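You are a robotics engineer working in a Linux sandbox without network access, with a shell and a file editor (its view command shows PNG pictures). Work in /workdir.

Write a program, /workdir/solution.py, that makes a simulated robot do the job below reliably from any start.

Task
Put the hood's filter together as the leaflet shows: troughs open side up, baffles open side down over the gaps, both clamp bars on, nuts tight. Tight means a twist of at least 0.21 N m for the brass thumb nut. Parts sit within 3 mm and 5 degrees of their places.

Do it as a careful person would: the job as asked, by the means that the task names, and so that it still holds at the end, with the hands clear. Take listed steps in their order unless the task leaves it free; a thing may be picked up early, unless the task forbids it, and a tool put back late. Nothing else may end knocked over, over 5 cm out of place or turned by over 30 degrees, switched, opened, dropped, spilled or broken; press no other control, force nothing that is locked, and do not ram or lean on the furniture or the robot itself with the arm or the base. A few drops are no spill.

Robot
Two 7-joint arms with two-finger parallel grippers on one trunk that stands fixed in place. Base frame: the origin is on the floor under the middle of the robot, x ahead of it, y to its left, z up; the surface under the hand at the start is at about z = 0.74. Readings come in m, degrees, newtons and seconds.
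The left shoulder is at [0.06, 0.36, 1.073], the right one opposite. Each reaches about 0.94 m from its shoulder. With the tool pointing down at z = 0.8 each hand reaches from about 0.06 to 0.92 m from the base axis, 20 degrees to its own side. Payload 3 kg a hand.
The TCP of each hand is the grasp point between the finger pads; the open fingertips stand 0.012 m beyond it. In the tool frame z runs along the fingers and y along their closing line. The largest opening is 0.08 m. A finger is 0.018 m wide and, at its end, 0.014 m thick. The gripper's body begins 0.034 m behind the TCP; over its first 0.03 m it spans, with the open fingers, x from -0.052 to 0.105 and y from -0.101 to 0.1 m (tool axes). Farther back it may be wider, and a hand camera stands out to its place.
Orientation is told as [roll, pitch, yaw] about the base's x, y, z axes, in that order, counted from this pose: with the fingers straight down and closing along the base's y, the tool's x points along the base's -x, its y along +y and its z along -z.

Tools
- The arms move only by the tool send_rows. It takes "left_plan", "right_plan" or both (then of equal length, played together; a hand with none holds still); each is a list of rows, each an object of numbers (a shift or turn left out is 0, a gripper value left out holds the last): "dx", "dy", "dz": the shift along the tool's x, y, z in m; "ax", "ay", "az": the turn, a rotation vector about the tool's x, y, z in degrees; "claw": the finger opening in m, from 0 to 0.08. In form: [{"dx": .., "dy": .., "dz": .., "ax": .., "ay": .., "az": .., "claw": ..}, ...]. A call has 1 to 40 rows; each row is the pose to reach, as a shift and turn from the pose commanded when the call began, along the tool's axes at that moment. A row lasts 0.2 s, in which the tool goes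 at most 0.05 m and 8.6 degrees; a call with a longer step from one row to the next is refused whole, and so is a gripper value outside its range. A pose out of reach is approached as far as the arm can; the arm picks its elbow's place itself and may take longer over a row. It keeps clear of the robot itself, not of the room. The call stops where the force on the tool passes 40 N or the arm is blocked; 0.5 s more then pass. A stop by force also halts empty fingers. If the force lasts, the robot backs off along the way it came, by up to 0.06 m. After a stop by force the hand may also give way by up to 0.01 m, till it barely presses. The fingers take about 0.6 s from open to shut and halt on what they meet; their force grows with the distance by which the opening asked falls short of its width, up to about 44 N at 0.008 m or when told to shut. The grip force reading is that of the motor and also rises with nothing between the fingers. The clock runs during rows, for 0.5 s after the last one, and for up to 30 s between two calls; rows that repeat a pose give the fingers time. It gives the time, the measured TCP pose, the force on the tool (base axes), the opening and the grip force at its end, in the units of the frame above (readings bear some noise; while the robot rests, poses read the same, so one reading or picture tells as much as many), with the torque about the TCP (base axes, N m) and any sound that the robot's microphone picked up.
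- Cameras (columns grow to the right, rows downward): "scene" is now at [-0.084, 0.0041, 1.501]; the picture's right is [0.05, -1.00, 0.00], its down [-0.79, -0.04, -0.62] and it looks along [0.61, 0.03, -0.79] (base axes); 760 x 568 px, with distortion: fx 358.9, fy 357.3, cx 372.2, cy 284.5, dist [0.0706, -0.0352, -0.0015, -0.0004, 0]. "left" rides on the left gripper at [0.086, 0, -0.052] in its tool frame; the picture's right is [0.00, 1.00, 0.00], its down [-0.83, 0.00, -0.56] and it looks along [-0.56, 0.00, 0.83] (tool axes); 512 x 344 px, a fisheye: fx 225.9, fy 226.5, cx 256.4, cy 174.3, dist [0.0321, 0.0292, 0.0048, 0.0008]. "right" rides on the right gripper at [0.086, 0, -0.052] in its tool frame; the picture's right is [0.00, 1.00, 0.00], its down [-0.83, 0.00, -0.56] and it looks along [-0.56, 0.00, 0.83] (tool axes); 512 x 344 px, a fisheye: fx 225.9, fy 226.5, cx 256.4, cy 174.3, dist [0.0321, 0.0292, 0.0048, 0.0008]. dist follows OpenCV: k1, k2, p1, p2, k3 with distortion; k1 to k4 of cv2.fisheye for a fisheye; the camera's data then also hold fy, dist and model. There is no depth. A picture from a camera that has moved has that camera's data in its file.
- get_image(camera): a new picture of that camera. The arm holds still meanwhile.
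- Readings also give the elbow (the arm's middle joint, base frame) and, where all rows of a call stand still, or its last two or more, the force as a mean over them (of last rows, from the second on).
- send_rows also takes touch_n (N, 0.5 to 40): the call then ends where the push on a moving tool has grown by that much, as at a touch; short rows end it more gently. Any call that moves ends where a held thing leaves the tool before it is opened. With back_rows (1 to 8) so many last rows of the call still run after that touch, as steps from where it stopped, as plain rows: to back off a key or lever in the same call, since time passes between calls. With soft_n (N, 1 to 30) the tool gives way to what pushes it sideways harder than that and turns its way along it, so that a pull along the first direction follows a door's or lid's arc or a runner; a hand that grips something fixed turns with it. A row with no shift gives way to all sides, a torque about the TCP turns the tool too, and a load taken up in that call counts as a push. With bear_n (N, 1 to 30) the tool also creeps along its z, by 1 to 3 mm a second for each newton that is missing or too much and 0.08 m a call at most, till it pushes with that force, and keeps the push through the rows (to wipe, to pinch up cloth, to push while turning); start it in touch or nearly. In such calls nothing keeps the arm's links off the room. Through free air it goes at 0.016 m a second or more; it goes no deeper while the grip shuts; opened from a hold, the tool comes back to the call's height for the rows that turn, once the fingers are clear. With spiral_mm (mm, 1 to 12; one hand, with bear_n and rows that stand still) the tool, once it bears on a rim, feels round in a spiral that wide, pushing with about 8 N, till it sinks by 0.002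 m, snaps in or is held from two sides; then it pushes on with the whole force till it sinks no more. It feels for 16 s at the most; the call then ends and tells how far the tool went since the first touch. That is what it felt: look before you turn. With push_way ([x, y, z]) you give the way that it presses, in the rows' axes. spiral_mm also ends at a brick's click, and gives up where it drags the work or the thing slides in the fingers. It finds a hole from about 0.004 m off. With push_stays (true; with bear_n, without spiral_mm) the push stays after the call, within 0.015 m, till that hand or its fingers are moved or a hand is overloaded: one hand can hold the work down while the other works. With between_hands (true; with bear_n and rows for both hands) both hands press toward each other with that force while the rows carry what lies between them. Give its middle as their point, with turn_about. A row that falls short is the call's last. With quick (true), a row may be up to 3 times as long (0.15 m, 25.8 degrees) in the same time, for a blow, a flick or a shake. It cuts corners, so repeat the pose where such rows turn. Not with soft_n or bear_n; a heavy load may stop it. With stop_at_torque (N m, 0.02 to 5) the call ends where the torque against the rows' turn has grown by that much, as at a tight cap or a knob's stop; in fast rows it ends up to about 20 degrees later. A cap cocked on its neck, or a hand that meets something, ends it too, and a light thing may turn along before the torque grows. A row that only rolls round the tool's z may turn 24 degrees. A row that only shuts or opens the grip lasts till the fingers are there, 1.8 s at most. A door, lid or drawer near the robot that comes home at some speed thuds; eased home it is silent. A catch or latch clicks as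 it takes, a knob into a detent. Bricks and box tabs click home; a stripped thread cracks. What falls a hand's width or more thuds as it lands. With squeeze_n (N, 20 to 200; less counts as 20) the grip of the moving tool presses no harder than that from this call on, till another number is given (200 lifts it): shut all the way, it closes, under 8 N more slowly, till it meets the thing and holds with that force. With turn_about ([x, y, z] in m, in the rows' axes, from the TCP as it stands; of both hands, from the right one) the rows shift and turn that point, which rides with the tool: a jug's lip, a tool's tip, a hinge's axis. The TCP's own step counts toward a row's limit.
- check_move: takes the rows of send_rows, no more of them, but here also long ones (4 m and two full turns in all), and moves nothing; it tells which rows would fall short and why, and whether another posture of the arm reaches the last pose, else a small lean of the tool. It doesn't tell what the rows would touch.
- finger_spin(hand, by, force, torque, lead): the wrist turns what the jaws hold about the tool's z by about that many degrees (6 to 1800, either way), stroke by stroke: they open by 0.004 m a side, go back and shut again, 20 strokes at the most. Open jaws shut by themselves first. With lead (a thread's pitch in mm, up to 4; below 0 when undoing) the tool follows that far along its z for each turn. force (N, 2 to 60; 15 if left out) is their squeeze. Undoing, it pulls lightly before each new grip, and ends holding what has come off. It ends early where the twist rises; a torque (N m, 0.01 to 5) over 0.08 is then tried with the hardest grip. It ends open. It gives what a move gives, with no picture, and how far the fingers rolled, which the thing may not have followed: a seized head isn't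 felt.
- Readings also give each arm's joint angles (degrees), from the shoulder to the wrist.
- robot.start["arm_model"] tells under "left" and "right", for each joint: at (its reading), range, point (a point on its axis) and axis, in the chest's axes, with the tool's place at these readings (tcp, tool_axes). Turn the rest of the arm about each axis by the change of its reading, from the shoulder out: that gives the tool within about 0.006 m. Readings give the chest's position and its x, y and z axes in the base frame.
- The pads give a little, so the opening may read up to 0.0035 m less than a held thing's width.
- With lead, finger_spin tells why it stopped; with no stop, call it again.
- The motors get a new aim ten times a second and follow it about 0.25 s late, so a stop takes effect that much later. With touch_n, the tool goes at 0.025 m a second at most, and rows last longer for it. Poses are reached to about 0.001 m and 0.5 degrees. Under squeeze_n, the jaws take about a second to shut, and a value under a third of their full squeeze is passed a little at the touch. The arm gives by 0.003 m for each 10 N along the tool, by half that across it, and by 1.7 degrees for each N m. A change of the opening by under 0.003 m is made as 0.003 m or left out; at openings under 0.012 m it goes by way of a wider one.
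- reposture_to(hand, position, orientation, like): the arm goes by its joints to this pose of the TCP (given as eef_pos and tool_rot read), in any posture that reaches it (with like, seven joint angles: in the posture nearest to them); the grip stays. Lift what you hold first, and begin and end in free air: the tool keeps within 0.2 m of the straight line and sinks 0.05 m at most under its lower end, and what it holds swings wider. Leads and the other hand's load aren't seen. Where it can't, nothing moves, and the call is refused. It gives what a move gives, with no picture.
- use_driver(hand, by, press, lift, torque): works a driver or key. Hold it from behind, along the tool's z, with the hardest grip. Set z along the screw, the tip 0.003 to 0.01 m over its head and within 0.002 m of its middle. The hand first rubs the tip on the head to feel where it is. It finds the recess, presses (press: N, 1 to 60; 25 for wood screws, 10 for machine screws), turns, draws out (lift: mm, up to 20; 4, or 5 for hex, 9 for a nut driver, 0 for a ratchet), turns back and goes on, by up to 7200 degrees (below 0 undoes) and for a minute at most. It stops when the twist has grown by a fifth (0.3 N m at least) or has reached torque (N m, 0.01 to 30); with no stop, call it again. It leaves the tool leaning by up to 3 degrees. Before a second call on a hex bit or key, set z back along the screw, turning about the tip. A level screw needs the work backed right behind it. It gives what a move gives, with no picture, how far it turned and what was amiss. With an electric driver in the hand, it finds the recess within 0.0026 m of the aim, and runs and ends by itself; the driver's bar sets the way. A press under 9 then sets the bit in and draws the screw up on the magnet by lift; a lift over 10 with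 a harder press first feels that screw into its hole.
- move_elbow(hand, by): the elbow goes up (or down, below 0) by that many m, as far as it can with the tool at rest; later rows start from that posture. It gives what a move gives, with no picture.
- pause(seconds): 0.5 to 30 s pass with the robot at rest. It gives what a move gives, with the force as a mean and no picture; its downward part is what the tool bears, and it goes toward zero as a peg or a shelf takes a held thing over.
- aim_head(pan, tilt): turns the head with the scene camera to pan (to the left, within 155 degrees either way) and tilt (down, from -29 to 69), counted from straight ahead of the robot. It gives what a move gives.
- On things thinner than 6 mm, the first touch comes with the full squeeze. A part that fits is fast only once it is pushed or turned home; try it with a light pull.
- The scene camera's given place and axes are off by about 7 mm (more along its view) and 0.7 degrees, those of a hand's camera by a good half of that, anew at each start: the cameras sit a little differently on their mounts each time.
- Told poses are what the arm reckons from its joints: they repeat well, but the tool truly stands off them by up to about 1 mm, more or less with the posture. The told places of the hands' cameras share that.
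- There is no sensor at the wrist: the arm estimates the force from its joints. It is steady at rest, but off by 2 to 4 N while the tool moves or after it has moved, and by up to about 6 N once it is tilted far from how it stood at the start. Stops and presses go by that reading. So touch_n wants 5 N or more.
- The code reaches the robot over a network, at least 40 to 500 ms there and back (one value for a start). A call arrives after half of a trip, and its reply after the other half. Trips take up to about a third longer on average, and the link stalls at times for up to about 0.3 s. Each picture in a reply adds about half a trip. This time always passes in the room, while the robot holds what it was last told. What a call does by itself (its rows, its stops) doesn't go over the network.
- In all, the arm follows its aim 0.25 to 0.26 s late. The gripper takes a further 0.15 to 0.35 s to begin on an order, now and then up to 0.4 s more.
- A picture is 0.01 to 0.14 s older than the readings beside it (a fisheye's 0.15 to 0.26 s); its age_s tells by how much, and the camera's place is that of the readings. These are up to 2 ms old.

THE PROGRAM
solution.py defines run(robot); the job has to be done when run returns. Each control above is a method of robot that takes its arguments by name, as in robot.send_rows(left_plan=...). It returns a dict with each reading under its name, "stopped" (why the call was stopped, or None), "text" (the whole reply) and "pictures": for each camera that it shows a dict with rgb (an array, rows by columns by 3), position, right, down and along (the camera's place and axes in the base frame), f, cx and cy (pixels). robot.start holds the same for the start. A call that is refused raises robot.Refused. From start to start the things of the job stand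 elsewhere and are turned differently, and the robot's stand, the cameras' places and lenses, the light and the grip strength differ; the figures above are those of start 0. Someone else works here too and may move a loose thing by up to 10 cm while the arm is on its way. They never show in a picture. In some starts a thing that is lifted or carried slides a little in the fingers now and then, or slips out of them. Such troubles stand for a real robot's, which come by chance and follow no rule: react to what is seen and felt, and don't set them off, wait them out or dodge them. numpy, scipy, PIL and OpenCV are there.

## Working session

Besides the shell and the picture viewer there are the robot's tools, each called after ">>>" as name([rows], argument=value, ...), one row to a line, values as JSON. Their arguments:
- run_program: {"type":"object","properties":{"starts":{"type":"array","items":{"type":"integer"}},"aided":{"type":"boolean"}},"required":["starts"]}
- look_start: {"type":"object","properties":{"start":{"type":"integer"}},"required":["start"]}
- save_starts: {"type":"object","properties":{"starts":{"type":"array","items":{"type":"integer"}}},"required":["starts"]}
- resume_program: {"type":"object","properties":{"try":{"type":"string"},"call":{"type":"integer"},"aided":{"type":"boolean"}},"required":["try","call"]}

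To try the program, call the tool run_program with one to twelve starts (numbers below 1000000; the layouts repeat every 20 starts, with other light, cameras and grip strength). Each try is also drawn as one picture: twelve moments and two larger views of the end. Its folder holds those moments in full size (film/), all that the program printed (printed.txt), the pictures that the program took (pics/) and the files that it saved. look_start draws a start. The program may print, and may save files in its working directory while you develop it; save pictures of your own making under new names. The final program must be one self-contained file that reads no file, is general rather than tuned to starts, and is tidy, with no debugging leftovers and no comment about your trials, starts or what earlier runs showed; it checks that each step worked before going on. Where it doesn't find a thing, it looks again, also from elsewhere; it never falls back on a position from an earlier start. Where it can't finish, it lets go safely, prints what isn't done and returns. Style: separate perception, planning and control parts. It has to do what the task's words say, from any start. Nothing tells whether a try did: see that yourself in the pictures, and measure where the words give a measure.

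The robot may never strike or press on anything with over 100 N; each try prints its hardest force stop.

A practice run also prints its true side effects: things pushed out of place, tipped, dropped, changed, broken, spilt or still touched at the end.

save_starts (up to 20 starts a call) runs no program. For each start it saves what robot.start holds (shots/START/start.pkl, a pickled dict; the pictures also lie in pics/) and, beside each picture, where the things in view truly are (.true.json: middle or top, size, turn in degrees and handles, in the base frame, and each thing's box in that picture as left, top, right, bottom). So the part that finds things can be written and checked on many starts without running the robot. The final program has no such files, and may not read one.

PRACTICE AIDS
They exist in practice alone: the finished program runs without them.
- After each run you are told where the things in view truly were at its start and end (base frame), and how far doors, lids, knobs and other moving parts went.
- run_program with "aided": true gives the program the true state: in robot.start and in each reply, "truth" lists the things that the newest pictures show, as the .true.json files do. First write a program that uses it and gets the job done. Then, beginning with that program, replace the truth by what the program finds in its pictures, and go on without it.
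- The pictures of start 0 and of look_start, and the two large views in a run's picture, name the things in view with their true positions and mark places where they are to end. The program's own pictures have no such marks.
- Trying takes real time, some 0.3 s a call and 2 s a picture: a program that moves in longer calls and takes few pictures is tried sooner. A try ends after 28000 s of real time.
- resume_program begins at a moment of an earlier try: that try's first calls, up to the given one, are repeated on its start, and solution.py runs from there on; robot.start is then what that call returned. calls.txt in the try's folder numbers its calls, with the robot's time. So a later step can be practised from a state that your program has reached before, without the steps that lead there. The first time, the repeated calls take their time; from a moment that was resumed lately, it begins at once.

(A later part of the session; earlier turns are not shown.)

```bash
cd /workdir && cat src/f_job.py
```

```text
# ======================================================================================
# Control: the job
# ======================================================================================

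LOW_HOVER = 0.022                           # height of the last look before a part goes in
TORQUE = 0.35                               # N m, with a margin over the 0.21 that counts as tight
THREAD_PITCH = 1.0                          # mm
MOST_TROUBLES = 12                          # for one place


class Trouble(Exception):
    """A step did not work. The job goes on from what can be seen."""


class Job:
    def __init__(self, robot):
        self.robot, self.world = robot, World()
        self.arms = [Arm(robot, "left"), Arm(robot, "right")]
        self.arm = None                     # the arm at work; the other one is parked
        self.held = self.hold = None        # the part in its hand, and its pose in the tool's axes

    # ---- moving about ----

    def use(self, arm):
        if self.arm is not arm:
            self.park()
        self.arm = arm

    def park(self):
        if self.arm:
            self.rise()
            self.go(self.arm.home)
        self.arm = None

    def rise(self):
        if self.arm.pose.p[2] < TABLE + 0.078:
            self.arm.move(self.arm.pose.at_height(TABLE + 0.09))

    def go(self, goal, then=(), claw=None):
        """Travels to a pose in free air. False if the arm did not get there."""
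        arm, points = self.arm, HAND_POINTS
        if self.held:
            half = np.array([self.held.shape.length, self.held.shape.width, self.held.shape.height]) / MM / 2
            points = np.concatenate([points, self.hold.apply(box_points(*zip(-half, half)))])
        arrived = arm.travel(way_round(arm.side, arm.pose, goal, self.world.leaflet, points), then, claw)
        self.check_grip()
        return arrived

    def check_grip(self):
        if self.held and self.arm.stopped:
            self.arm.rest()
        if self.held and not self.arm.holds(self.held.shape):
            raise Trouble(f"the {self.held.shape.name} slipped out of the fingers")

    def look(self):
        picture = self.arm.look()
        self.check_grip()
        return picture

    def load(self):
        return [(self.held.shape, self.arm.pose @ self.hold)] if self.held else []

    # ---- looking around ----

    def scene_pictures(self):
        """Pictures of the table from the head, turned a little further for each new one."""
        self.park()
        for pan, tilt in ((0, 52), (20, 56), (-20, 56)):
            self.robot.aim_head(pan=pan, tilt=tilt)
            data = self.robot.get_image(camera="scene")["pictures"]["scene"]
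            picture = Picture(data)
            picture.camera = picture.camera.shifted(self.world.scene_shift)
            yield picture

    def hand_pictures(self):
        """Pictures of each side of the table from a hand."""
        for arm in self.arms:
            self.use(arm)
            for x, y in ((0.42, 0.32), (0.56, 0.36), (0.45, 0.05)):
                self.go(tool_pose((x, y * arm.sign, 0.97), 0, 15), claw=0.08)
                yield self.look()

    def prepare(self):
        """Finds the frame and the leaflet, and learns how the hands' cameras sit."""
        world = self.world
        for arm in self.arms:
            self.use(arm)
        for picture in chain(self.scene_pictures(), self.hand_pictures()):
            world.frame = find_frame(picture)
            if world.frame:
                world.leaflet = find_leaflet(picture, world.frame)
                break
        else:
            raise Trouble("the frame is not in sight")
        for arm in reversed(self.arms):
            self.use(arm)
            self.calibrate(arm)

    def calibrate(self, arm):
        world, sightings = self.world, []
        for yaw in (0, -90 * arm.sign, -180 * arm.sign):
            view = tool_pose(world.frame.apply([-0.01, 0, 0.14]), world.frame.yaw + yaw)
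            self.go(view.shifted(0.035 * view.R[:, 0]), claw=0.08)
            picture = self.look()
            guess = find_frame(picture, world.frame) or world.frame
            found = fit([picture], FRAME, guess, spread_of(6, 6, 6, 0.6, 0.6, 2))
            if found.support < SURE[FRAME]:
                raise Trouble("the frame is not where it was seen")
            world.frame = Pose.flat(*found.pose.p[:2], TABLE, found.pose.yaw)
            sightings.append((picture, found))
        mount, frame, worst = calibrate(sightings, world.frame)
        if worst > 6:
            raise Trouble("the frame moved between the looks at it")
        arm.mount, world.frame = mount, frame
        world.front_view = sightings[0][0]
        world.front_view.camera = world.front_view.given @ mount

    def survey(self, shape, wanted):
        """Looks over the table, from more and more places, till the wanted number of parts shows."""
        world = self.world
        world.loose = [part for part in world.loose if room_around(part.pose.p, FRAME, world.frame) < 0.03]
        for k, picture in enumerate(chain(self.scene_pictures(), self.hand_pictures())):
            seen = find_frame(picture, world.frame)
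            if seen and not picture.tool and np.linalg.norm(seen.p - world.frame.p) < 0.05:
                shift = (world.frame.p - seen.p) * (1, 1, 0)
                world.scene_shift, picture.camera = world.scene_shift + shift, picture.camera.shifted(shift)
            if k == 0:
                world.take_overview(picture)
            for shapes in (CHANNELS, (BAR,), (NUT,)):
                world.survey(picture, shapes)
            if len(self.candidates(shape)) >= wanted:
                return

    def candidates(self, shape):
        return [part for part in self.world.loose
                if part.shape is shape or (part.shape in kin_of(shape) and not part.examined)]

    def see_frame(self, pictures):
        """Adds a picture to the list and finds the frame in it, from higher up if need be."""
        pictures.append(self.look())
        if self.world.track_frame(pictures, self.load()):
            return
        for height in (0.13, 0.2):
            self.rise()
            self.go(tool_pose(self.world.frame.apply([-0.04, 0, height]), self.world.frame.yaw))
            pictures[:] = [self.look()]
            if self.world.track_frame(pictures, self.load()):
                return
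        raise Trouble("the frame is not in sight")

    # ---- picking ----

    def pick(self, place):
        """Takes a part for the place and lifts it; gives the plan that it followed."""
        world = self.world
        if not self.candidates(place.shape):
            self.survey(place.shape, 1)
        plan = plan_pick(world, self.arms, self.candidates(place.shape), place,
                         lambda arm: 2.0 * (arm is not self.arm))
        if plan is None:
            world.loose = []
            raise Trouble(f"no {place.shape.name} is in sight and in reach")
        self.use(plan.arm)
        plan = self.approach(plan, place)
        self.take(plan.grasp)
        return plan

    def approach(self, plan, place):
        """Looks at the part from aside and from above, till the hand stands over its grasp."""
        world, arm, part = self.world, self.arm, plan.grasp.part
        view, pictures, misses = plan.grasp.hover @ Pose((0, 0.035, -0.035)), [], 0
        for _ in range(6):
            self.go(view, [plan.grasp.tool], GRIPS[part.shape].opening)
            pictures = pictures[-1:] + [self.look()]
            if not world.examine(part, pictures):
                del pictures[:-1]
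                if not world.examine(part, pictures):
                    misses += 1
                    if misses > 1:
                        break
                    view, pictures = plan.grasp.hover @ Pose((0.05, 0, -0.11)), []
                    continue
            if part.shape is not place.shape:
                raise Trouble(f"what looked like a {place.shape.name} is a {part.shape.name}")
            plan = plan_pick(world, self.arms, [part], place, lambda other: 10.0 * (other is not arm))
            if plan is None or plan.arm is not arm:
                raise Trouble(f"the {part.shape.name} is not in good reach of the {arm.side} hand")
            view = plan.grasp.hover
            if len(pictures) == 2 and arm.near(view, 0.015, 15):
                self.go(view, [plan.grasp.tool])
                return plan
        world.loose.remove(part)
        world.blanks += [part] * (not part.examined)
        raise Trouble(f"the {part.shape.name} is not where it was seen")

    def take(self, grasp):
        arm, part = self.arm, grasp.part
        part.failures.append((arm.side, grasp.tool))
        if arm.move(grasp.tool.backed(0.028), claw=GRIPS[part.shape].opening):
            arm.move(grasp.tool, touch_n=8)
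        if arm.stopped and not arm.near(grasp.tool, 0.005, 3):
            arm.move(grasp.tool, touch_n=10)
        if not arm.near(grasp.tool, 0.005, 3):
            raise Trouble(f"the fingers do not get down beside the {part.shape.name}")
        arm.grip(0.0)
        picture = arm.look()
        hold = arm.pose.inv() @ grasp.tool @ grasp.hold
        hold = arm.holds(part.shape) and locate_held(picture, part.shape, hold, self.world.assembly(), fresh=True)
        if not hold:
            arm.grip(GRIPS[part.shape].opening)
            raise Trouble(f"the fingers did not shut on the {part.shape.name} as planned")
        part.failures.pop()
        self.held, self.hold, part.home = part, hold, part.home or part.pose
        self.world.loose.remove(part)
        arm.move(arm.pose.raised(0.012), arm.pose.raised(HOVER))
        self.check_grip()

    # ---- placing ----

    def let_go(self, opening):
        """Opens the fingers and draws back; gives the part and the pose in which it was left."""
        part, pose = self.held, self.arm.pose @ self.hold
        self.held = None
        self.arm.grip(opening)
        self.arm.move(self.arm.pose.backed(0.02), self.arm.pose.backed(0.02).raised(HOVER - 0.02))
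        return part, pose

    def keep_track_of(self, part, pose):
        part.pose, part.examined = pose, True
        self.world.loose.append(part)

    def set_down(self, tool):
        """Lays the held part on the board."""
        self.go(tool.raised(HOVER), [tool])
        self.arm.move(tool.raised(0.02))
        self.arm.move(tool.raised(-0.016), touch_n=6)
        part, pose = self.let_go(GRIPS[self.held.shape].opening)
        self.keep_track_of(part, Pose.flat(*pose.p[:2], BOARD + part.shape.height / 2, pose.yaw))

    def aim(self, place, tool, pictures):
        """Looks at the held part and its place together; gives the tool pose that seats it."""
        self.see_frame(pictures)
        hold = locate_held(pictures[-1], place.shape, self.hold, self.world.assembly())
        if hold is None:
            raise Trouble(f"the {place.shape.name} does not show in the fingers as it should")
        self.hold = hold
        tools = seat_tools(self.arm.side, self.world.seat_of(place, pictures, self.load()), hold)
        tool = max(tools, key=lambda each: each.R[:, 0] @ tool.R[:, 0])
        if angle_between(tool.R[:, 2], -UP) > 14:
            raise Trouble(f"the {place.shape.name} has turned in the fingers")
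        return tool

    def insert(self, place, tool):
        """Brings the held part over its place and lowers it till it sits."""
        arm = self.arm
        self.go(tool.raised(HOVER), [tool])
        pictures = []
        tool = self.aim(place, tool, pictures)
        for nudge in ((0, 0), (0, 0), (1, 0), (-1, 0), (0, 1), (0, -1)):
            for _ in range(4):
                if not arm.near(tool.raised(arm.pose.p[2] - tool.p[2]), 0.006, 3):
                    self.rise()
                    self.go(tool.raised(HOVER), [tool])
                arm.move(tool.raised(LOW_HOVER))
                del pictures[1:]
                tool = self.aim(place, tool, pictures)
                if arm.near(tool.raised(LOW_HOVER), 0.004, 2.5):
                    break
            else:
                raise Trouble(f"the {place.shape.name} does not stay over its place")
            if self.lower(place, tool @ Pose((nudge[0] * MM, nudge[1] * MM, 0))):
                return
            arm.move(arm.pose.at_height(tool.p[2] + LOW_HOVER))
        raise Trouble(f"the {place.name} does not go into its place")

    def lower(self, place, tool):
        """Feels the held part down. True if it came to rest at the height of its seat."""
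        arm = self.arm
        arm.move(tool.raised(LOW_HOVER - 0.003))
        for push in (6, 9):
            arm.move(tool.raised(-0.005), touch_n=push)
            self.check_grip()
            if arm.pose.p[2] - tool.p[2] < 0.0035:
                break
        else:
            return False
        if place.shape is NUT:
            arm.send([{"dz": 0.0}] * 2, bear_n=8, spiral_mm=2.5)
            self.check_grip()
        return True

    def confirm(self, place, drop=0.0):
        """Whether pictures from one or two sides show the part in its place; also its fitted pose."""
        pictures = []
        for _ in range(2):
            self.see_frame(pictures)
            found, right = self.world.misfit(place, pictures, drop)
            if right:
                break
            self.go(self.arm.pose @ Pose((0.01, 0.035, -0.01)))
        return right, found.pose

    def fill(self, place):
        plan = self.pick(place)
        if plan.grasp.lean is not None:
            return self.set_down(plan.destination)
        self.insert(place, plan.destination)
        part, _ = self.let_go(GRIPS[place.shape].release)
        right, pose = self.confirm(place)
        if not right:
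            self.keep_track_of(part, pose)
            raise Trouble(f"the {place.name} does not sit right")
        self.world.seated.append(place)

    # ---- making room and tightening ----

    def stand_over(self, place, drop=0.0):
        """Brings the open hand over a seated part; gives the tool pose that grasps it."""
        arm, grip, pictures = self.arm, GRIPS[place.shape], []
        hold = Pose((0, 0, grip.rise), TOOL_DOWN).inv()
        for _ in range(4):
            seat = self.world.seat_of(place, pictures) if pictures else self.world.frame @ place.seat
            tool = seat_tools(arm.side, seat.raised(-drop), hold)[0]
            if pictures and arm.near(tool.raised(0.045), 0.008, 4):
                return tool_pose(tool.p, split_yaw(arm.side, tool.R)[0])
            self.go(tool.raised(0.045), [tool], grip.opening)
            pictures = []
            self.see_frame(pictures)
        raise Trouble(f"the hand does not get over the {place.name}")

    def reach_down(self, tool):
        self.arm.move(tool.raised(0.025))
        self.arm.move(tool, touch_n=8)
        if not self.arm.near(tool, 0.003, 3):
            self.arm.move(tool, touch_n=10)
        if not self.arm.near(tool, 0.003, 3):
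            raise Trouble("the fingers met something on the way down")

    def make_room(self):
        """Draws the frame away from the leaflet, by its near bar."""
        self.use(self.arm or self.arms[0])
        self.reach_down(self.stand_over(NEAR_BAR))
        arm, shift = self.arm, -draw_needed(self.world) * self.world.leaflet.R[:, 0]
        arm.grip(0.0)
        if arm.holds(BAR):
            arm.move(arm.pose.shifted(shift), touch_n=25)
            self.world.frame = self.world.frame.shifted(shift)
        arm.grip(GRIPS[BAR].release)
        self.rise()
        self.see_frame([])

    def tighten(self, place):
        """Runs a nut down its stud in a few goes, looking at it before each."""
        self.use(self.arm or self.arms[0])
        arm, drop, stopped = self.arm, 0.0, False
        for turns in (1, 3, 4, 2, 2, 2, 0):
            tool = self.stand_over(place, drop)
            right, pose = self.confirm(place, drop)
            drop = float(np.clip((self.world.frame @ place.seat).p[2] - pose.p[2], 0, NUT_RUN))
            if not right and not self.confirm(place, drop)[0]:
                self.world.seated.remove(place)
                self.keep_track_of(Part(NUT, pose), pose)
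                raise Trouble(f"the {place.name} is not on its stud")
            if stopped and drop > NUT_RUN - 0.002:
                return self.world.tight.append(place)
            if turns:
                self.reach_down(tool.at_height(pose.p[2] + GRIPS[NUT].rise))
                top = arm.pose.p[2]
                arm.read(self.robot.finger_spin(hand=arm.side, by=360 * turns, force=20, torque=TORQUE,
                                                lead=THREAD_PITCH))
                stopped = "torque asked" in arm.reply["text"]
                drop = min(drop + top - arm.pose.p[2], NUT_RUN)
                arm.grip(GRIPS[NUT].release)
                self.rise()
        raise Trouble(f"the {place.name} does not come tight")

    # ---- the whole job ----

    def recover(self):
        """Frees the hand after a step that did not work."""
        if self.held and self.arm.holds(self.held.shape):
            self.rise()
            try:
                self.set_down(seat_tools(self.arm.side, self.held.home, self.hold)[0])
            except Trouble:
                pass
        if self.held:
            pose = self.arm.pose @ self.hold
            self.keep_track_of(self.held, Pose.flat(*pose.p[:2], PARTS_PLANE, pose.yaw))
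            self.held = None
        if self.arm:
            self.rise()

    def insist(self, step, done):
        """Repeats a step till it is done. False if it keeps going wrong."""
        for _ in range(MOST_TROUBLES):
            if done():
                break
            try:
                step()
            except Trouble as trouble:
                print(f"Trying again: {trouble}.")
                self.recover()
        return done()

    def advance(self, place):
        """The next step towards having the place done."""
        world = self.world
        if place in world.seated:
            return self.tighten(place)
        if place in (FAR_BAR, FAR_NUT) and draw_needed(world) > 0.008 and self.draws < 2:
            self.draws += 1
            self.make_room()
        self.fill(place)

    def finished(self, place):
        return place in (self.world.tight if place.shape is NUT else self.world.seated)

    def run(self):
        self.draws, self.ready = 0, False

        def start():
            self.prepare()
            self.survey(TROUGH, 7)
            self.ready = True

        if self.insist(start, lambda: self.ready):
            for place in PLACES:
                if place is FAR_NUT:
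                    self.survey(NUT, 2)
                if not self.insist(lambda: self.advance(place), lambda: self.finished(place)):
                    break
        self.park()
        missing = [place.name for place in PLACES if not self.finished(place)]
        print("Not done: " + ", ".join(missing) + "." if missing else "The filter is assembled.")


def run(robot):
    Job(robot).run()
```

```bash
cd /workdir && cat src/c_find.py src/d_plan.py src/e_arm.py
```

```text
# ======================================================================================
# Perception: finding things
# ======================================================================================

WORKSPACE = ((0.17, 0.94), (-0.62, 0.70))
PARTS_PLANE = BOARD + 0.014


def mirrored(zones):
    return [(weight / 2, sorted((sign * x[0], sign * x[1])), y) for weight, x, y in zones for sign in (-1, 1)]


def pattern_of(shape):
    """Zones (weight, x range, range of |y|) where the shape's colour should and should not be."""
    x, y = shape.length / MM / 2, shape.width / MM / 2
    if shape is NUT:
        return mirrored([(1.0, (0, 7), (0, 7)), (-0.7, (21, 29), (0, 29)), (-0.7, (0, 21), (21, 29))])
    return mirrored([(0.65, (0, x - 14), (0, y - 4)), (0.35, (x - 14, x - 2), (0, y - 4)),
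                     (-0.5, (0, x), (y + 5, y + 13)), (-0.35, (x + 3, x + 14), (0, y))])


FRAME_RING = mirrored([(0.5, (74, 104), (0, 128)), (0.5, (0, 72), (104, 128)),
                       (-0.3, (114, 126), (0, 131)), (-0.3, (0, 106), (140, 152))])
FRAME_EMPTY = FRAME_RING + mirrored([(-0.6, (0, 60), (0, 88))])
LEAFLET_FOOT = [(0.5, (0, 10), (0, 205)), (0.5, (10, 40), (180, 205)),
                (-0.5, (-10, 0), (0, 205)), (-0.5, (5, 30), (222, 250))]


def around(point, radius):
    return tuple((max(low, middle - radius), min(high, middle + radius))
                 for middle, (low, high) in zip(point, WORKSPACE))


class TopView:
    """A picture laid flat on a level plane."""

    def __init__(self, picture, z, bounds=WORKSPACE, step=2.5 * MM):
        self.picture, self.step = picture, step
        xs, ys = (np.arange(low, high, step) for low, high in bounds)
        self.points = np.stack(np.meshgrid(xs, ys, [z], indexing="ij"), -1)[:, :, 0]
        self.pixels = picture.pixels(self.points)
        hidden = picture.first_hits(self.points.reshape(-1, 3), ())[0] < 1
        self.seen = picture.inside(self.pixels) & ~hidden.reshape(self.points.shape[:2])

    def layer(self, colour):
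        return self.picture.sample(self.picture.layer(colour), self.pixels) * self.seen

    def match(self, layer, zones, yaws):
        """For each place, how well the zones match there at the best yaw, and that yaw."""
        half = math.ceil(max(math.hypot(np.abs(x).max(), y[1]) for _, x, y in zones) * MM / self.step)
        u, v = np.mgrid[-half:half + 1, -half:half + 1] * self.step / MM
        best, best_yaw = np.full(layer.shape, -9, np.float32), np.zeros(layer.shape)
        for yaw in yaws:
            cos, sin = math.cos(math.radians(yaw)), math.sin(math.radians(yaw))
            x, y = cos * u + sin * v, np.abs(cos * v - sin * u)
            masks = [(x >= xs[0]) & (x < xs[1]) & (y >= ys[0]) & (y < ys[1]) for _, xs, ys in zones]
            kernel = sum(zone[0] * mask / mask.sum() for zone, mask in zip(zones, masks))
            score = cv2.filter2D(layer, -1, kernel.astype(np.float32), borderType=cv2.BORDER_CONSTANT)
            best_yaw[score > best] = yaw
            best = np.maximum(best, score)
        return best, best_yaw

    def best(self, score, yaws):
        index = np.unravel_index(score.argmax(), score.shape)
        return float(score[index]), Pose.flat(*self.points[index], yaws[index])


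def find_frame(picture, near=None):
    """The empty frame anywhere, or the frame in any state near where it was."""
    view = TopView(picture, TABLE + 0.018, around(near.p, 0.3) if near else WORKSPACE)
    yaws = np.arange(-36, 37, 3) + (near.yaw if near else 0)
    score, yaws = view.match(view.layer("metal"), FRAME_RING if near else FRAME_EMPTY, yaws)
    if near:
        score[np.linalg.norm(view.points[..., :2] - near.p[:2], axis=2) > 0.13] = -9
    score, pose = view.best(score, yaws)
    return pose.at_height(TABLE) if score > 0.4 else None


def find_leaflet(picture, frame):
    """The middle of the leaflet's lower edge, with x pointing away from the frame."""
    view = TopView(picture, TABLE, around(frame.apply([0.2, 0, 0]), 0.36))
    local = frame.inv().apply(view.points)
    layer = view.layer("steel") * (local[..., 0] > 0.112)
    score, yaws = view.match(layer, LEAFLET_FOOT, np.arange(-30, 31, 2))
    score[(local[..., 0] < 0.125) | (local[..., 0] > 0.32)] = -9
    score, pose = view.best(score, yaws)
    return pose if score > 0.45 else None


def shows_leaflet(eye, points, leaflet):
    """Whether the sight lines through the points meet the leaflet."""
    eye, points = leaflet.inv().apply(eye), leaflet.inv().apply(points)
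    normal = np.array([1, 0, -LEAFLET_LEAN])
    share = (-0.008 - eye @ normal) / ((points - eye) @ normal + 1e-9)
    cut = eye + share[..., None] * (points - eye)
    return ((share > 0) & (np.abs(cut[..., 1]) < LEAFLET_HALF_WIDTH + 0.012)
            & (cut[..., 2] > 0) & (cut[..., 2] < LEAFLET_HEIGHT + 0.015))


def room_around(points, shape, pose):
    """How far the points lie outside a part's outline, seen from above."""
    local = np.abs(pose.inv().apply(points))
    return np.maximum(local[..., 0] - shape.length / 2, local[..., 1] - shape.width / 2)


def find_parts(picture, shapes, frame, leaflet, bounds=WORKSPACE, least=0.45):
    """Parts of one colour that lie outside the frame, as (score, shape, pose), best first."""
    is_nut = shapes[0] is NUT
    view = TopView(picture, PARTS_PLANE - (0.006 if is_nut else 0), bounds)
    layer = view.layer(shapes[0].colour) * (room_around(view.points, FRAME, frame) > 0.004)
    if leaflet:
        layer *= ~shows_leaflet(picture.camera.p, view.points, leaflet)
    if is_nut:                              # wood in the dark under the table looks like brass
        light = picture.sample(picture.light, view.pixels)
        layer *= ramp(light - np.percentile(light, 70), -1.2, -0.8)
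    maps = [view.match(layer, pattern_of(shape), [0] if is_nut else np.arange(-90, 90, 3))
            for shape in shapes]
    found = []
    for _ in range(40):
        bests = [view.best(*both) for both in maps]
        k = int(np.argmax([score for score, _ in bests]))
        (score, pose), shape = bests[k], shapes[k]
        if score < least:
            break
        room = room_around(view.points, shape, pose)
        if layer[room < -0.006].mean() > 0.6 * score:       # not yet explained by other parts
            beside = (room > 0.005) & (room < 0.013)
            left = pose.inv().apply(view.points)[..., 1] > 0
            sides = [layer[beside & half].sum() / beside.sum() for half in (left, ~left)]
            score -= 2 * abs(sides[0] - sides[1])           # the edge of something larger
            if score > least:
                found.append((score, shape, pose.at_height(PARTS_PLANE + 0.001 - shape.height / 2)))
                layer[room < 0.004] = 0
        for score_map, _ in maps:
            score_map[room < 0.008] = -9
    return sorted(found, key=lambda entry: -entry[0])


def find_free_spot(picture, near):
    """A place on a board with room for a nut and the fingers."""
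    view = TopView(picture, BOARD, around(near, 0.3))
    score, yaws = view.match(view.layer("green"), [(1.0, (-42, 42), (0, 42))], [0])
    return view.best(score - 0.5 * np.linalg.norm(view.points[..., :2] - near[:2], axis=2), yaws)[1].p


# ======================================================================================
# Planning: grasps and the way round the leaflet
# ======================================================================================

Grip = namedtuple("Grip", "opening release lead rise")
# lead puts the part's near end into the camera's view; rise is the TCP's height over its middle.
GRIPS = {TROUGH: Grip(0.050, 0.047, 0.0, 0.0075), BAFFLE: Grip(0.050, 0.046, 0.013, 0.0075),
         BAR: Grip(0.036, 0.034, 0.0, 0.009), NUT: Grip(0.040, 0.038, 0.0, 0.0085)}
HOVER = 0.06                                # height from which a hand looks and travels
LEAN_RANGE = (-18.0, 38.0)                  # how far a hand may pitch just above the table
ROOM_AT_LEAFLET, LONGEST_DRAW = 0.068, 0.034    # from the far stud to the leaflet's foot


def box_points(x, y, z):
    axes = [np.linspace(low, high, math.ceil((high - low) / 30) + 1) for low, high in (x, y, z)]
    return np.stack(np.meshgrid(*axes), -1).reshape(-1, 3) * MM


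HAND_POINTS = np.concatenate([box_points((-9, 9), (-40, 40), (-34, 12)),
                              box_points((-20, 20), (-100, 100), (-100, -34)),
                              box_points((-53, 105), (-20, 20), (-90, -38)),
                              box_points((-60, 60), (-60, 60), (-260, -100))])


def leaflet_gap(leaflet, tool, points=HAND_POINTS):
    """How far points that ride with the tool stay from the leaflet and its prop."""
    if leaflet is None:
        return 1.0
    x, y, z = (leaflet.inv() @ tool).apply(points).T
    face = (LEAFLET_LEAN * z - x) / math.hypot(1, LEAFLET_LEAN)
    return np.max([face, np.abs(y) - LEAFLET_HALF_WIDTH, z - LEAFLET_HEIGHT, x - 0.2], axis=0).min()


def way_round(side, start, goal, leaflet, points=HAND_POINTS):
    """Goals that lead to goal: straight, or else past the front of the leaflet."""
    goals = [goal]
    enough = min(0.02, *(leaflet_gap(leaflet, end, points) - 0.002 for end in (start, goal)))
    for front in (0.08, 0.13, 0.18):
        if min(leaflet_gap(leaflet, pose, points) for pose in interpolate(side, start, goals, 0.02)) > enough:
            break
        goals = [end.shifted(-leaflet.R[:, 0] * max(0.0, leaflet.inv().apply(end.p)[0] + front))
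                 for end in (start, goal)] + [goal]
    return goals


def draw_needed(world):
    """How far the frame has to come forward for a hand to fit over its far stud."""
    if world.leaflet is None:
        return 0.0
    x, y, _ = world.leaflet.inv().apply((world.frame @ FAR_NUT.seat).p)
    return min(ROOM_AT_LEAFLET + x, LONGEST_DRAW) if abs(y) < LEAFLET_HALF_WIDTH + 0.1 else 0.0


def finger_tips(tool, opening):
    outer = opening / 2 + 0.014
    return tool.apply([(x, y, 0.012) for x in (-0.009, 0.009) for y in (-outer, outer)])


def clear_of(level, tool, opening):
    """The tool, drawn back as far as its finger tips need to stay above the level."""
    return tool.backed(max(0.0, level + 0.002 - finger_tips(tool, opening)[:, 2].min()))


class Grasp:
    """A way to take a part: the tool's pose, and the part's pose in the tool's axes."""

    def __init__(self, part, tool, body, cost, lean=None):
        self.part, self.tool, self.hold, self.cost = part, tool, tool.inv() @ body, cost
        self.lean = lean                    # the pitch at which to set it down first, if it has to be
        self.hover = tool.backed(HOVER)


def long_grasps(part):
    """Across the middle of a channel or bar, or somewhat along it."""
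    grip = GRIPS[part.shape]
    for flip in (0, 180):
        body = part.pose @ Pose.flat(0, 0, 0, flip)
        for extra in (0.0, 0.022, 0.044):
            tool = body @ Pose((-grip.lead - extra, 0, grip.rise), TOOL_DOWN)
            yield Grasp(part, clear_of(TABLE, tool, grip.opening), body, 250 * extra)


def nut_grasps(part):
    """Across the rim. A nut that is tipped, or needs a leaning hand, is laid flat first."""
    grip, tipped = GRIPS[NUT], part.pose.tilt > 20
    axis = part.pose.R[:, 2] if tipped else UP
    facing = math.degrees(math.atan2(-axis[1], -axis[0]))
    middle = part.pose.p + 0.002 * axis + 0.004 * tipped * unit(axis * (1, 1, 0))
    level = TABLE if tipped else part.pose.p[2] - NUT.height / 2
    for yaw in (facing, facing + 180) if tipped else range(0, 360, 30):
        for pitch in (0, -14, 14, 24, 34) if tipped else (0, 26):
            tool = clear_of(level, tool_pose(middle, yaw, pitch).backed(grip.rise - 0.002), grip.opening)
            side = tool.R[:, 1]
            body = Pose(part.pose.p, np.array([np.cross(side, axis), side, axis]).T)
            tilt = part.pose.tilt * tipped * (1 if yaw == facing else -1)
            lean = float(np.clip(pitch + tilt, *LEAN_RANGE)) if tipped or pitch else None
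            cost = 0.0 if lean is None else 25 + 0.1 * abs(pitch) + max(0, abs(pitch + tilt - lean) - 52)
            yield Grasp(part, tool, body, cost, lean)


def grasp_cost(world, arm, grasp, shape):
    """What speaks against a grasp, apart from the arm's reach."""
    part, tool = grasp.part, grasp.tool
    others = [(other.shape, other.pose) for other in world.loose if other is not part]
    in_the_way = room_around(part.pose.p, FRAME, world.frame) < 0.02
    tips = finger_tips(tool, GRIPS[part.shape].opening)
    room = min([1.0] + [room_around(tips, *thing).min()
                        for thing in others + [(FRAME, world.frame)] * (not in_the_way)])
    yaw, now = split_yaw(arm.side, tool.R)[0], split_yaw(arm.side, arm.pose.R)[0]
    failed = sum(side == arm.side and np.abs(pose.step_to(tool) / spread_of(12, 12, 12, 10, 10, 10)).max() < 1
                 for side, pose in part.failures)
    return (grasp.cost + 30 * failed + 6 * len(part.failures) - 60 * in_the_way
            + 40 * (1 - part.score) * (not part.examined) + 15 * (part.shape is not shape)
            + 1500 * np.clip(0.004 - room, 0, 0.012)
            + 2500 * np.clip(0.01 - leaflet_gap(world.leaflet, tool), 0, 0.03)
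            + 60 * max(0.0, arm.sign * (world.frame.p[1] - tool.p[1]))
            + 10 * np.linalg.norm(part.pose.p - world.frame.p)
            + 0.03 * abs(yaw - 0.7 * YAW_MIDDLE[arm.side]) + 0.02 * abs(yaw - now))


def seat_tools(side, seat, hold):
    """The tool poses that put a held part in its seat, either way round; the handier one first."""
    tools = [seat @ Pose.flat(0, 0, 0, flip) @ hold.inv() for flip in (0, 180)]
    return sorted(tools, key=lambda tool: abs(split_yaw(side, tool.R)[0] - 0.3 * YAW_MIDDLE[side]))


def destinations(world, side, grasp, place):
    """Where the tool may take a grasped part: to its place, or to a free spot on a board."""
    if grasp.lean is None:
        return seat_tools(side, world.frame @ place.seat, grasp.hold)
    spot = find_free_spot(world.overview, np.array([max(grasp.tool.p[0], 0.44), 0.9 * grasp.tool.p[1]]))
    yaws = split_yaw(side, grasp.tool.R)[0], 0.0, YAW_MIDDLE[side]
    return [tool_pose(spot + 0.017 * UP, yaw, grasp.lean) for yaw in yaws]


Plan = namedtuple("Plan", "arm grasp destination")


def plan_pick(world, arms, parts, place, first_cost=lambda arm: 0.0):
    """The cheapest grasp of one of the parts that an arm can reach and take to its destination."""
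    options = [(grasp_cost(world, arm, grasp, place.shape) + first_cost(arm), arm, grasp)
               for arm in arms for part in parts
               for grasp in (nut_grasps if part.shape is NUT else long_grasps)(part)]
    tried = []
    for _, arm, grasp in sorted(options, key=lambda option: option[0]):
        way = way_round(arm.side, arm.pose, grasp.hover, world.leaflet)
        margin, q = arm.kinematics.route(arm.joints, arm.pose, way, [grasp.tool])
        if margin < 0:
            continue
        for tool in destinations(world, arm.side, grasp, place):
            way = way_round(arm.side, grasp.hover, tool.raised(HOVER), world.leaflet)
            onward = arm.kinematics.route(q, grasp.hover, way, [tool])[0]
            if min(margin, onward) > LEAST_MARGIN:
                return Plan(arm, grasp, tool)
            tried.append((min(margin, onward), Plan(arm, grasp, tool)))
    return max(tried, key=lambda entry: entry[0])[1] if tried else None


# ======================================================================================
# Control: one arm
# ======================================================================================

ROW_KEYS = ("dx", "dy", "dz", "ax", "ay", "az")
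MOST_ROWS = 40


class Arm:
    """One arm with its gripper and its camera."""

    def __init__(self, robot, side):
        self.robot, self.side = robot, side
        self.sign = 1 if side == "left" else -1
        self.kinematics = Kinematics(robot.start, side)
        self.home = tool_pose((0.42, 0.56 * self.sign, 0.98))
        self.mount = Pose()                 # how the camera truly sits, from its given place
        self.read(robot.start)

    def read(self, reply):
        def get(key):
            return reply[f"{self.side}_{key}"]
        turned = Rotation.from_euler("xyz", get("tool_rot"), degrees=True).as_matrix()
        self.pose = Pose(get("eef_pos"), turned @ TOOL_DOWN)
        self.joints = np.radians(get("joint angles"))
        self.width = get("width")
        self.stopped = reply.get("stopped")
        self.reply = reply

    def send(self, rows, **options):
        self.read(self.robot.send_rows(**{f"{self.side}_plan": rows}, **options))

    def rows(self, poses, claw=None):
        rows = []
        for pose in poses:
            step = self.pose.step_to(pose)
            rows.append(dict(zip(ROW_KEYS, map(float, np.r_[step[:3], np.degrees(step[3:])]))))
            if claw is not None:
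                rows[-1]["claw"] = float(claw)
        return rows

    def move(self, *goals, claw=None, shift=ROW_SHIFT, **options):
        """Straight through the goals. False if something stopped it or it fell short."""
        for _ in range(8):
            poses = interpolate(self.side, self.pose, goals, shift)
            turns = np.array([np.linalg.norm(self.pose.step_to(pose)[3:]) for pose in poses])
            count = int(min([MOST_ROWS, len(poses), *np.flatnonzero(turns > 2.9)]))
            self.send(self.rows(poses[:count], claw), **options)
            if self.stopped or not self.near(poses[count - 1], 0.008, 3.0):
                return False
            if count == len(poses):
                return True
            goals = poses[count:]
        return False

    def near(self, pose, distance, degrees):
        step = self.pose.step_to(pose)
        return (np.linalg.norm(step[:3]) < distance
                and np.linalg.norm(step[3:]) < math.radians(degrees))

    def swing(self, postures):
        """Swings the elbow through the postures while the tool stays where it is."""
        pose = self.pose
        angles = Rotation.from_matrix(pose.R @ TOOL_DOWN).as_euler("xyz", degrees=True)
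        for q in postures:
            try:
                self.read(self.robot.reposture_to(hand=self.side, position=pose.p.tolist(),
                                                  orientation=angles.tolist(), like=np.degrees(q).tolist()))
            except self.robot.Refused:
                return

    def travel(self, goals, then=(), claw=None):
        """Through the goals in free air, arriving in a posture from which the poses in then can follow."""
        poses, then = interpolate(self.side, self.pose, goals), interpolate(self.side, goals[-1], then)
        for k in range(MOST_LEGS):
            leg = self.kinematics.leg(self.joints, poses, then, k < MOST_LEGS - 1)
            self.swing(leg.swing)
            if leg.count and not self.move(*poses[:leg.count], claw=claw):
                return False
            if leg.last:
                break
            poses = poses[leg.count:]
        return True

    def grip(self, opening):
        self.send([{"claw": float(opening)}])

    def rest(self):
        self.read(self.robot.pause(seconds=0.5))

    def holds(self, shape):
        return -0.005 < self.width - shape.width < 0.003

    def look(self):
        self.rest()
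        data = self.robot.get_image(camera=self.side)["pictures"][self.side]
        return Picture(data, self.mount, self.pose, self.width)
```

```bash
cd /workdir && cat dev/hooks.py dev/lib.py dev/v.py dev/lg.sh dev/build.sh dev/short.py; cat src/d_kin.py
```

```text
# ---------------- development hooks ----------------
import pickle, traceback, builtins, time
LOG = open('log.txt', 'w'); NOW = {'t': 0, 'n': 0, 'truth': [], 'pic': 0}
def note(*a): print(f"[{NOW['n']} {NOW['t']:.0f}s]", *a, file=LOG, flush=True)
def print(*a, **k):
    if 'file' in k: return builtins.print(*a, **k)
    note('>>>>', *a); builtins.print(f"[{NOW['n']} {NOW['t']:.0f}s]", *a); NOW['pic'] += 1
    if NOW['pic'] >= ABORT: raise Abort()
class Abort(Exception): pass
ABORT = 5
def pf(pose):
    e = Rotation.from_matrix(pose.R).as_euler('xyz', degrees=True)
    return f'({pose.p[0]*1000:.1f},{pose.p[1]*1000:.1f},{pose.p[2]*1000:.1f}|{e[0]:.1f},{e[1]:.1f},{e[2]:.1f})'
def sf(step): return '(' + ','.join(f'{v:.1f}' for v in step * [1000, 1000, 1000, 57.3, 57.3, 57.3]) + ')'
def tf(pose): return pf(Pose(pose.p, pose.R @ TOOL_DOWN))
def true_of(name, pose):
    c = [t for t in NOW['truth'] if t['name'].split()[-1] == name]
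    if not c: return ''
    t = min(c, key=lambda t: np.linalg.norm(t['centre'] - pose.p))
    d = (pose.p - t['centre']) * 1000
    return f" err {d[0]:.1f},{d[1]:.1f},{d[2] + 21 * (name == 'frame'):.1f} /{wrap(pose.yaw - t['yaw'], 90):.1f} T{t['tilt']},{t['centre'][2]*1000:.0f}"
class Recorder:
    def __init__(self, robot):
        self.r, self.start, self.Refused = robot, robot.start, robot.Refused
        self.f = open('rec.pkl', 'wb'); pickle.dump(robot.start, self.f); NOW['truth'] = robot.start.get('truth', [])
    def __getattr__(self, name):
        def call(**k):
            NOW['n'] += 1
            try: r = getattr(self.r, name)(**k)
            except self.Refused as e:
                note('REFUSED', name, str(e)[:200]); pickle.dump((name, k, 'refused'), self.f); raise
            pickle.dump((name, k, r), self.f); self.f.flush()
            NOW['t'] = r.get('t', NOW['t'])
            if name == 'get_image': NOW['truth'] = r.get('truth', [])
            said = [l for l in r.get('text', '').split('\n') if any(w in l.lower() for w in ('sound', 'heard', 'spiral', 'rolled', 'strokes', 'stopped', 'short', 'felt', 'first touch'))]
            said = [l for l in said if 'as much as was asked' not in l]
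            if said or name in ('finger_spin',): note('  ', name, ' / '.join(said)[:330])
            return r
        return call
def spy(owner, name, say):
    old = getattr(owner, name) if not isinstance(owner, dict) else owner[name]
    def new(*a, **k):
        r = old(*a, **k); s = say(r, *a, **k)
        if s: note(name, s)
        return r
    setattr(owner, name, new) if not isinstance(owner, dict) else owner.__setitem__(name, new)
G = globals(); LAST = []
spy(G, 'fit', lambda r, *a, **k: LAST.append(r) or LAST.__delitem__(slice(0, -3)))
sup = lambda n: ' sup ' + ','.join(f'{f.support:.2f}/{f.count}' for f in LAST[-n:])
spy(G, 'locate_part', lambda r, P, s, *a: f'{s.name} n{len(P)} {pf(r.pose)} sup {r.support:.2f}/{r.count}' + true_of(s.name, r.pose))
spy(G, 'locate_held', lambda r, P, s, h, *a, **k: f'{s.name} ' + (tf(r) + true_of(s.name, P.tool @ r) if r else 'NONE') + sup(2))
spy(G, 'calibrate', lambda r, S, g: f'mount {pf(r[0])} frame {pf(r[1])} worst {r[2]:.1f} sup {[round(float(f.support), 2) for _, f in S]}' + true_of('frame', r[1]))
spy(World, 'take_overview', lambda r, w, p: w.leaflet and pf(w.frame.inv() @ w.leaflet) + f' draw {draw_needed(w)*1000:.0f}')
spy(G, 'find_leaflet', lambda r, p, f: pf(f.inv() @ r) if r else 'NONE')
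spy(G, 'plan_pick', lambda r, *a: f'{r.arm.side} {r.grasp.part.shape.name} {tf(r.grasp.tool)} cost {r.grasp.cost:.0f} lean {r.grasp.lean} to {tf(r.destination)}' if r else 'NONE')
spy(World, 'track_frame', lambda r, w, P, *a: f'{r} n{len(P)} {pf(w.frame)}' + sup(1) + true_of('frame', w.frame))
spy(World, 'seat_of', lambda r, w, pl, *a: pl.shape is NUT and sf((w.frame @ pl.seat).step_to(r)) + sup(1))
spy(World, 'misfit', lambda r, w, pl, P, drop=0: f'{pl.name} {r[1]} {sf((w.frame @ pl.seat).step_to(r[0].pose))} drop {drop*1000:.1f}' + sup(1) + true_of(pl.shape.name, r[0].pose))
spy(World, 'survey', lambda r, w, p, s: s[0] is NUT and ' '.join(f'{x.shape.name[:3]}{x.score:.2f}({x.pose.p[0]:.2f},{x.pose.p[1]:.2f})' for x in w.loose) + f' shift {(w.scene_shift*1000).round()}')
spy(Job, 'lower', lambda r, j, pl, tool: f'{pl.name} {r} rest {sf(tool.step_to(j.arm.pose))} w {j.arm.width} F {j.arm.reply[j.arm.side+"_ft_force"]}')
spy(Arm, 'grip', lambda r, a, o: f'{o} -> {a.width} at {tf(a.pose)}')
spy(Arm, 'move', lambda r, a, *g, **k: not r and 'touch_n' not in k and f'fell short {sf(g[-1].step_to(a.pose))} {k} q {np.degrees(a.joints).round().tolist()}')
def run(robot):
    try: Job(Recorder(robot)).run()
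    except Abort: pass
    except Exception:
        note(traceback.format_exc()); raise
import sys,pickle,json,time,glob; sys.path.insert(0,'dev')
from sheet import sheet
import os
for f in ('a_head','b_shapes','c_see','c_find','c_world','d_kin','d_plan','e_arm','f_job'):
    if os.path.exists(f'src/{f}.py'): exec(compile(open(f'src/{f}.py').read(),f'src/{f}.py','exec'))
CAM=Pose((0.086,0,-0.052),np.array([[0,1,0],[-.8256,0,-.5643],[-.5643,0,.8256]]).T)
def tool_of(r,side):
    s=r.get('state')
    if s: return Pose(s[side+'_eef_pos'],Rotation.from_euler('xyz',s[side+'_tool_rot'],degrees=True).as_matrix()@TOOL_DOWN),s[side+'_width']
    return Picture(r['pictures'][side]).given@CAM.inv(),0.08
def pic(r,side,mount=Pose()):
    if side=='scene': return Picture(r['pictures'][side],mount)
    t,w=tool_of(r,side); return Picture(r['pictures'][side],mount,t,w)
def truths(r,n): return [t for t in r['truth'] if t['name'].split()[-1]==n]
def tpose(t):
    n=t['name'].split()[-1]; c=t['centre']
    return Pose.flat(c[0],c[1],TABLE if n=='frame' else c[2],t['yaw']+(0 if n in('bar','nut') else 90))
def draw(p,items,scale=2,things=(),gamma=.8):
    im=cv2.resize((255*(p.data['rgb']/255.)**gamma).astype(np.uint8),None,fx=scale,fy=scale,interpolation=cv2.INTER_CUBIC)
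    for shape,pose in items:
        e=Edges(p,shape,pose,[x for x in things if x[1] is not pose],4)
        if not e.count: continue
        _,w=e.match(np.zeros(6),1.0)
        for u,k in zip(e.at,w): cv2.circle(im,tuple(np.round((u+.5)*scale-.5).astype(int)),1,(0,255,0) if k>.5 else (255,255,0) if k>.2 else (255,0,0),-1)
    return im[::-1,::-1] if p.fisheye else im
def fmt(pose): 
    e=Rotation.from_matrix(pose.R).as_euler('xyz',degrees=True); return f'({pose.p[0]*1000:.1f},{pose.p[1]*1000:.1f},{pose.p[2]*1000:.1f} | {e[0]:.1f},{e[1]:.1f},{e[2]:.2f})'
def records(path):
    f=open(path+'/rec.pkl','rb'); out=[('start',{},pickle.load(f))]
    while True:
        try: out.append(pickle.load(f))
        except Exception: return out
def rpic(R,n,mount=Pose()):
    name,k,r=R[n]; side=k['camera']
    if side=='scene': return Picture(r['pictures'][side])
    r['state']=R[n-1][2]; return pic(r,side,mount)
def pose_of(txt):
    a,b=txt.strip('()').split('|'); return Pose(np.array(eval(a))/1000,Rotation.from_euler('xyz',eval(b),degrees=True).as_matrix())
import re
def mounts(path):
    m=re.findall(r'calibrate mount (\S+)',open(path+'/log.txt').read()); return {'right':pose_of(m[0]),'left':pose_of(m[-1])}
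from lib import *
# usage: v.py run out scale n[:shape:hold] ...
path='runs/'+sys.argv[1]; R=records(path); M=mounts(path); ims=[]; L=open(path+'/log.txt').read()
SH={'trough':TROUGH,'baffle':BAFFLE,'bar':BAR,'nut':NUT}
for n in map(int,sys.argv[3:]):
    p=rpic(R,n,M.get(R[n][1]['camera'],Pose())); it=[]
    for m in re.findall(rf'\[{n} \d+s\] locate_held (\w+) (\(\S+\))',L): h=pose_of(m[1]); it.append((SH[m[0]],p.tool@Pose(h.p,h.R@TOOL_DOWN)))
    for m in re.findall(rf'\[{n} \d+s\] locate_part (\w+) n\d (\(\S+\))',L)[-2:]: it.append((SH[m[0]],pose_of(m[1])))
    for m in re.findall(rf'\[{n} \d+s\] track_frame \w+ n\d (\(\S+\))',L): it.append((FRAME,pose_of(m)))
    ims.append(draw(p,it,2,it))
sheet(ims,'tmp/a.png',scale=float(sys.argv[2]),tags=sys.argv[3:])
#!/bin/bash
# usage: lg.sh run from to [exclude regex]
awk -v a=${2:-0} -v b=${3:-99999} '{n=substr($1,2)+0; if(n>=a&&n<=b) print}' /workdir/runs/$1/log.txt | grep -v "${4:-zzzz}" | sed 's/locate_held/held/; s/locate_part/loc/; s/track_frame True/fr/; s/plan_pick/plan/; s/ [0-9]*s\]/]/; s/\b0\.\([0-9]\)/.\1/g' | cut -c1-${W:-190}
#!/bin/bash
cd /workdir
cat src/a_head.py src/b_shapes.py src/c_see.py src/c_find.py src/c_world.py src/d_kin.py src/d_plan.py src/e_arm.py src/f_job.py | python -c "
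import sys,re
s=sys.stdin.read(); s=re.sub(r'\n+(# ={20,}\n# [A-Z])',r'\n\n\n\1',s); sys.stdout.write(s)" > solution.py
if [ "$1" != final ]; then cat dev/hooks.py >> solution.py; [ -n "$1" ] && cat "$1" >> solution.py; fi
python -m py_compile solution.py && wc -l solution.py
PLACES[:] = PLACES[:4]
# ======================================================================================
# Planning: postures and paths
# ======================================================================================

ROW_SHIFT, ROW_TURN = 0.045, 8.0            # longest step from one row to the next
YAW_MIDDLE = {"left": -70.0, "right": 70.0}  # middle of each wrist's range of yaw
LOWEST_ELBOW = 1.12
GOOD_MARGIN, LEAST_MARGIN, MOST_LEGS = 8.0, 2.0, 4

Leg = namedtuple("Leg", "swing count last margin posture")


def split_yaw(side, R):
    """A tool orientation as a yaw within the wrist's range and the lean that remains."""
    upright = Pose(R=R @ TOOL_DOWN)
    yaw = YAW_MIDDLE[side] + wrap(upright.yaw - YAW_MIDDLE[side])
    return yaw, turn_vector(about("z", -yaw) @ upright.R)


def interpolate(side, start, goals, shift=ROW_SHIFT, degrees=ROW_TURN):
    """Poses along straight lines through the goals, turning the way the wrist allows."""
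    poses = []
    for goal in goals:
        (yaw0, lean0), (yaw1, lean1) = split_yaw(side, start.R), split_yaw(side, goal.R)
        swing = math.hypot(yaw1 - yaw0, math.degrees(np.linalg.norm(lean1 - lean0)))
        count = max(1, math.ceil(max(np.linalg.norm(goal.p - start.p) / shift, swing / degrees)))
        for k in np.arange(1, count + 1) / count:
            R = about("z", yaw0 + k * (yaw1 - yaw0)) @ turn(lean0 + k * (lean1 - lean0))
            poses.append(Pose(start.p + k * (goal.p - start.p), R @ TOOL_DOWN))
        start = goal
    return poses


class Kinematics:
    """The joints of one arm. All methods take a stack of postures, in radians."""

    def __init__(self, start, side):
        model, chest = start["arm_model"][side], np.array(start["chest axes"]).T
        origin = np.array(start["chest position"])
        self.side = side
        self.zero = np.radians(model["at"])
        self.limits = np.radians(model["range"])
        self.points = np.array(model["point"]) @ chest.T + origin
        self.axes = unit(np.array(model["axis"]) @ chest.T)
        self.tool = Pose(chest @ model["tcp"] + origin, chest @ np.array(model["tool_axes"]).T)
        self.cross = np.array([np.cross(np.eye(3), axis) for axis in self.axes])

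    def forward(self, q):
        """Tool positions, tool axes, Jacobians and elbow positions."""
        R, t = np.tile(np.eye(3), (len(q), 1, 1)), np.zeros((len(q), 3))
        points, axes = [], []
        for point, axis, K, angle in zip(self.points, self.axes, self.cross, (q - self.zero).T):
            points.append(R @ point + t)
            axes.append(R @ axis)
            angle = angle[:, None, None]
            R = R @ (np.eye(3) + np.sin(angle) * K + (1 - np.cos(angle)) * (K @ K))
            t = points[-1] - R @ point
        p, points, axes = R @ self.tool.p + t, np.stack(points, 1), np.stack(axes, 1)
        jacobian = np.concatenate([np.cross(axes, p[:, None] - points), axes], 2)
        return p, R @ self.tool.R, jacobian.transpose(0, 2, 1), points[:, 3]

    def follow(self, q, pose, rounds=2):
        """The least joint motion that brings the tool to a nearby pose, and its margin."""
        for _ in range(rounds):
            p, R, J, elbow = self.forward(q)
            spin = 0.5 * np.cross(R.transpose(0, 2, 1), pose.R.T).sum(1)
            error = np.concatenate([pose.p - p, spin], 1)
            JT = J.transpose(0, 2, 1)
            step = (JT @ np.linalg.solve(J @ JT + 2e-5 * np.eye(6), error[..., None]))[..., 0]
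            q = q + step / np.maximum(1, np.abs(step).max(1, keepdims=True) / 0.4)
        return q, np.where(np.linalg.norm(error[:, :3], axis=1) > 0.004, -30.0, self.margin(q, elbow))

    def margin(self, q, elbow):
        """Degrees left to the nearest joint limit, a stretched arm or an elbow in the way."""
        joints = np.degrees(np.minimum(q - self.limits[:, 0], self.limits[:, 1] - q).min(1))
        stretch = (np.degrees(q[:, 3]) - 30.0) / 2
        outward = elbow[:, 1] * np.sign(self.points[0, 1])
        return np.min([joints, stretch, 200 * (elbow[:, 2] - LOWEST_ELBOW), 200 * (outward - 0.02)], axis=0)

    def track(self, q, poses):
        """The postures while the tool runs through the poses, and their smallest margins so far."""
        steps = [(q, np.full(len(q), 90.0))]
        for pose in poses:
            steps.append(self.follow(steps[-1][0], pose))
        postures, margins = map(np.array, zip(*steps))
        return postures, np.minimum.accumulate(margins)

    def swivels(self, q, stride=0.16, count=22):
        """Postures with the same tool pose as q, in order; also the index of q among them."""
        p, R, J, elbow = self.forward(q[None])
        pose, way = Pose(p[0], R[0]), np.linalg.svd(J[0])[2][-1]
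        least = min(1.0, self.margin(q[None], elbow)[0])
        ends, ways = np.array([q, q]), np.array([way, -way])
        sides, alive = ([], []), np.array([True, True])
        for _ in range(count):
            ends, margins = self.follow(ends + stride * ways, pose)
            alive &= margins > least
            if not alive.any():
                break
            for k in np.flatnonzero(alive):
                sides[k].append(ends[k])
            null = np.linalg.svd(self.forward(ends)[2])[2][:, -1]
            ways = null * np.sign((null * ways).sum(1, keepdims=True))
        return np.array(sides[1][::-1] + [q] + sides[0]), len(sides[1])

    def leg(self, q, poses, then, may_split):
        """The next leg of a path: a swing of the elbow, then as many poses as that allows.

        The poses in then follow without another swing."""
        family, here = q[None], 0
        postures, margins = self.track(family, poses + then)
        if margins[-1, 0] < GOOD_MARGIN:
            family, here = self.swivels(q)
            postures, margins = self.track(family, poses + then)
        effort = 0.12 * np.abs(np.arange(len(family)) - here)
        best, count = np.argmax(np.minimum(margins[-1], GOOD_MARGIN + 4) - effort), len(poses)
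        reach = (margins[1:count + 1] > LEAST_MARGIN + 1).sum(0)
        last = not (may_split and margins[-1, best] < LEAST_MARGIN + 2 and reach.any())
        if not last:
            best = np.argmax((reach > 0) * (reach + 9 - effort))
            count = reach[best]
        stops = np.linspace(here, best, math.ceil(abs(best - here) / 6) + 1)[1:].round().astype(int)
        return Leg(family[stops], count, last, margins[-1 if last else count, best], postures[count, best])

    def route(self, q, start, goals, then):
        """The smallest margin on the way through the goals and then on, and the posture at the goals' end."""
        poses, then = interpolate(self.side, start, goals), interpolate(self.side, goals[-1], then)
        margin = 90.0
        for k in range(MOST_LEGS):
            leg = self.leg(q, poses, then, k < MOST_LEGS - 1)
            margin, q, poses = min(margin, leg.margin), leg.posture, poses[leg.count:]
            if leg.last:
                break
        return margin, q
```

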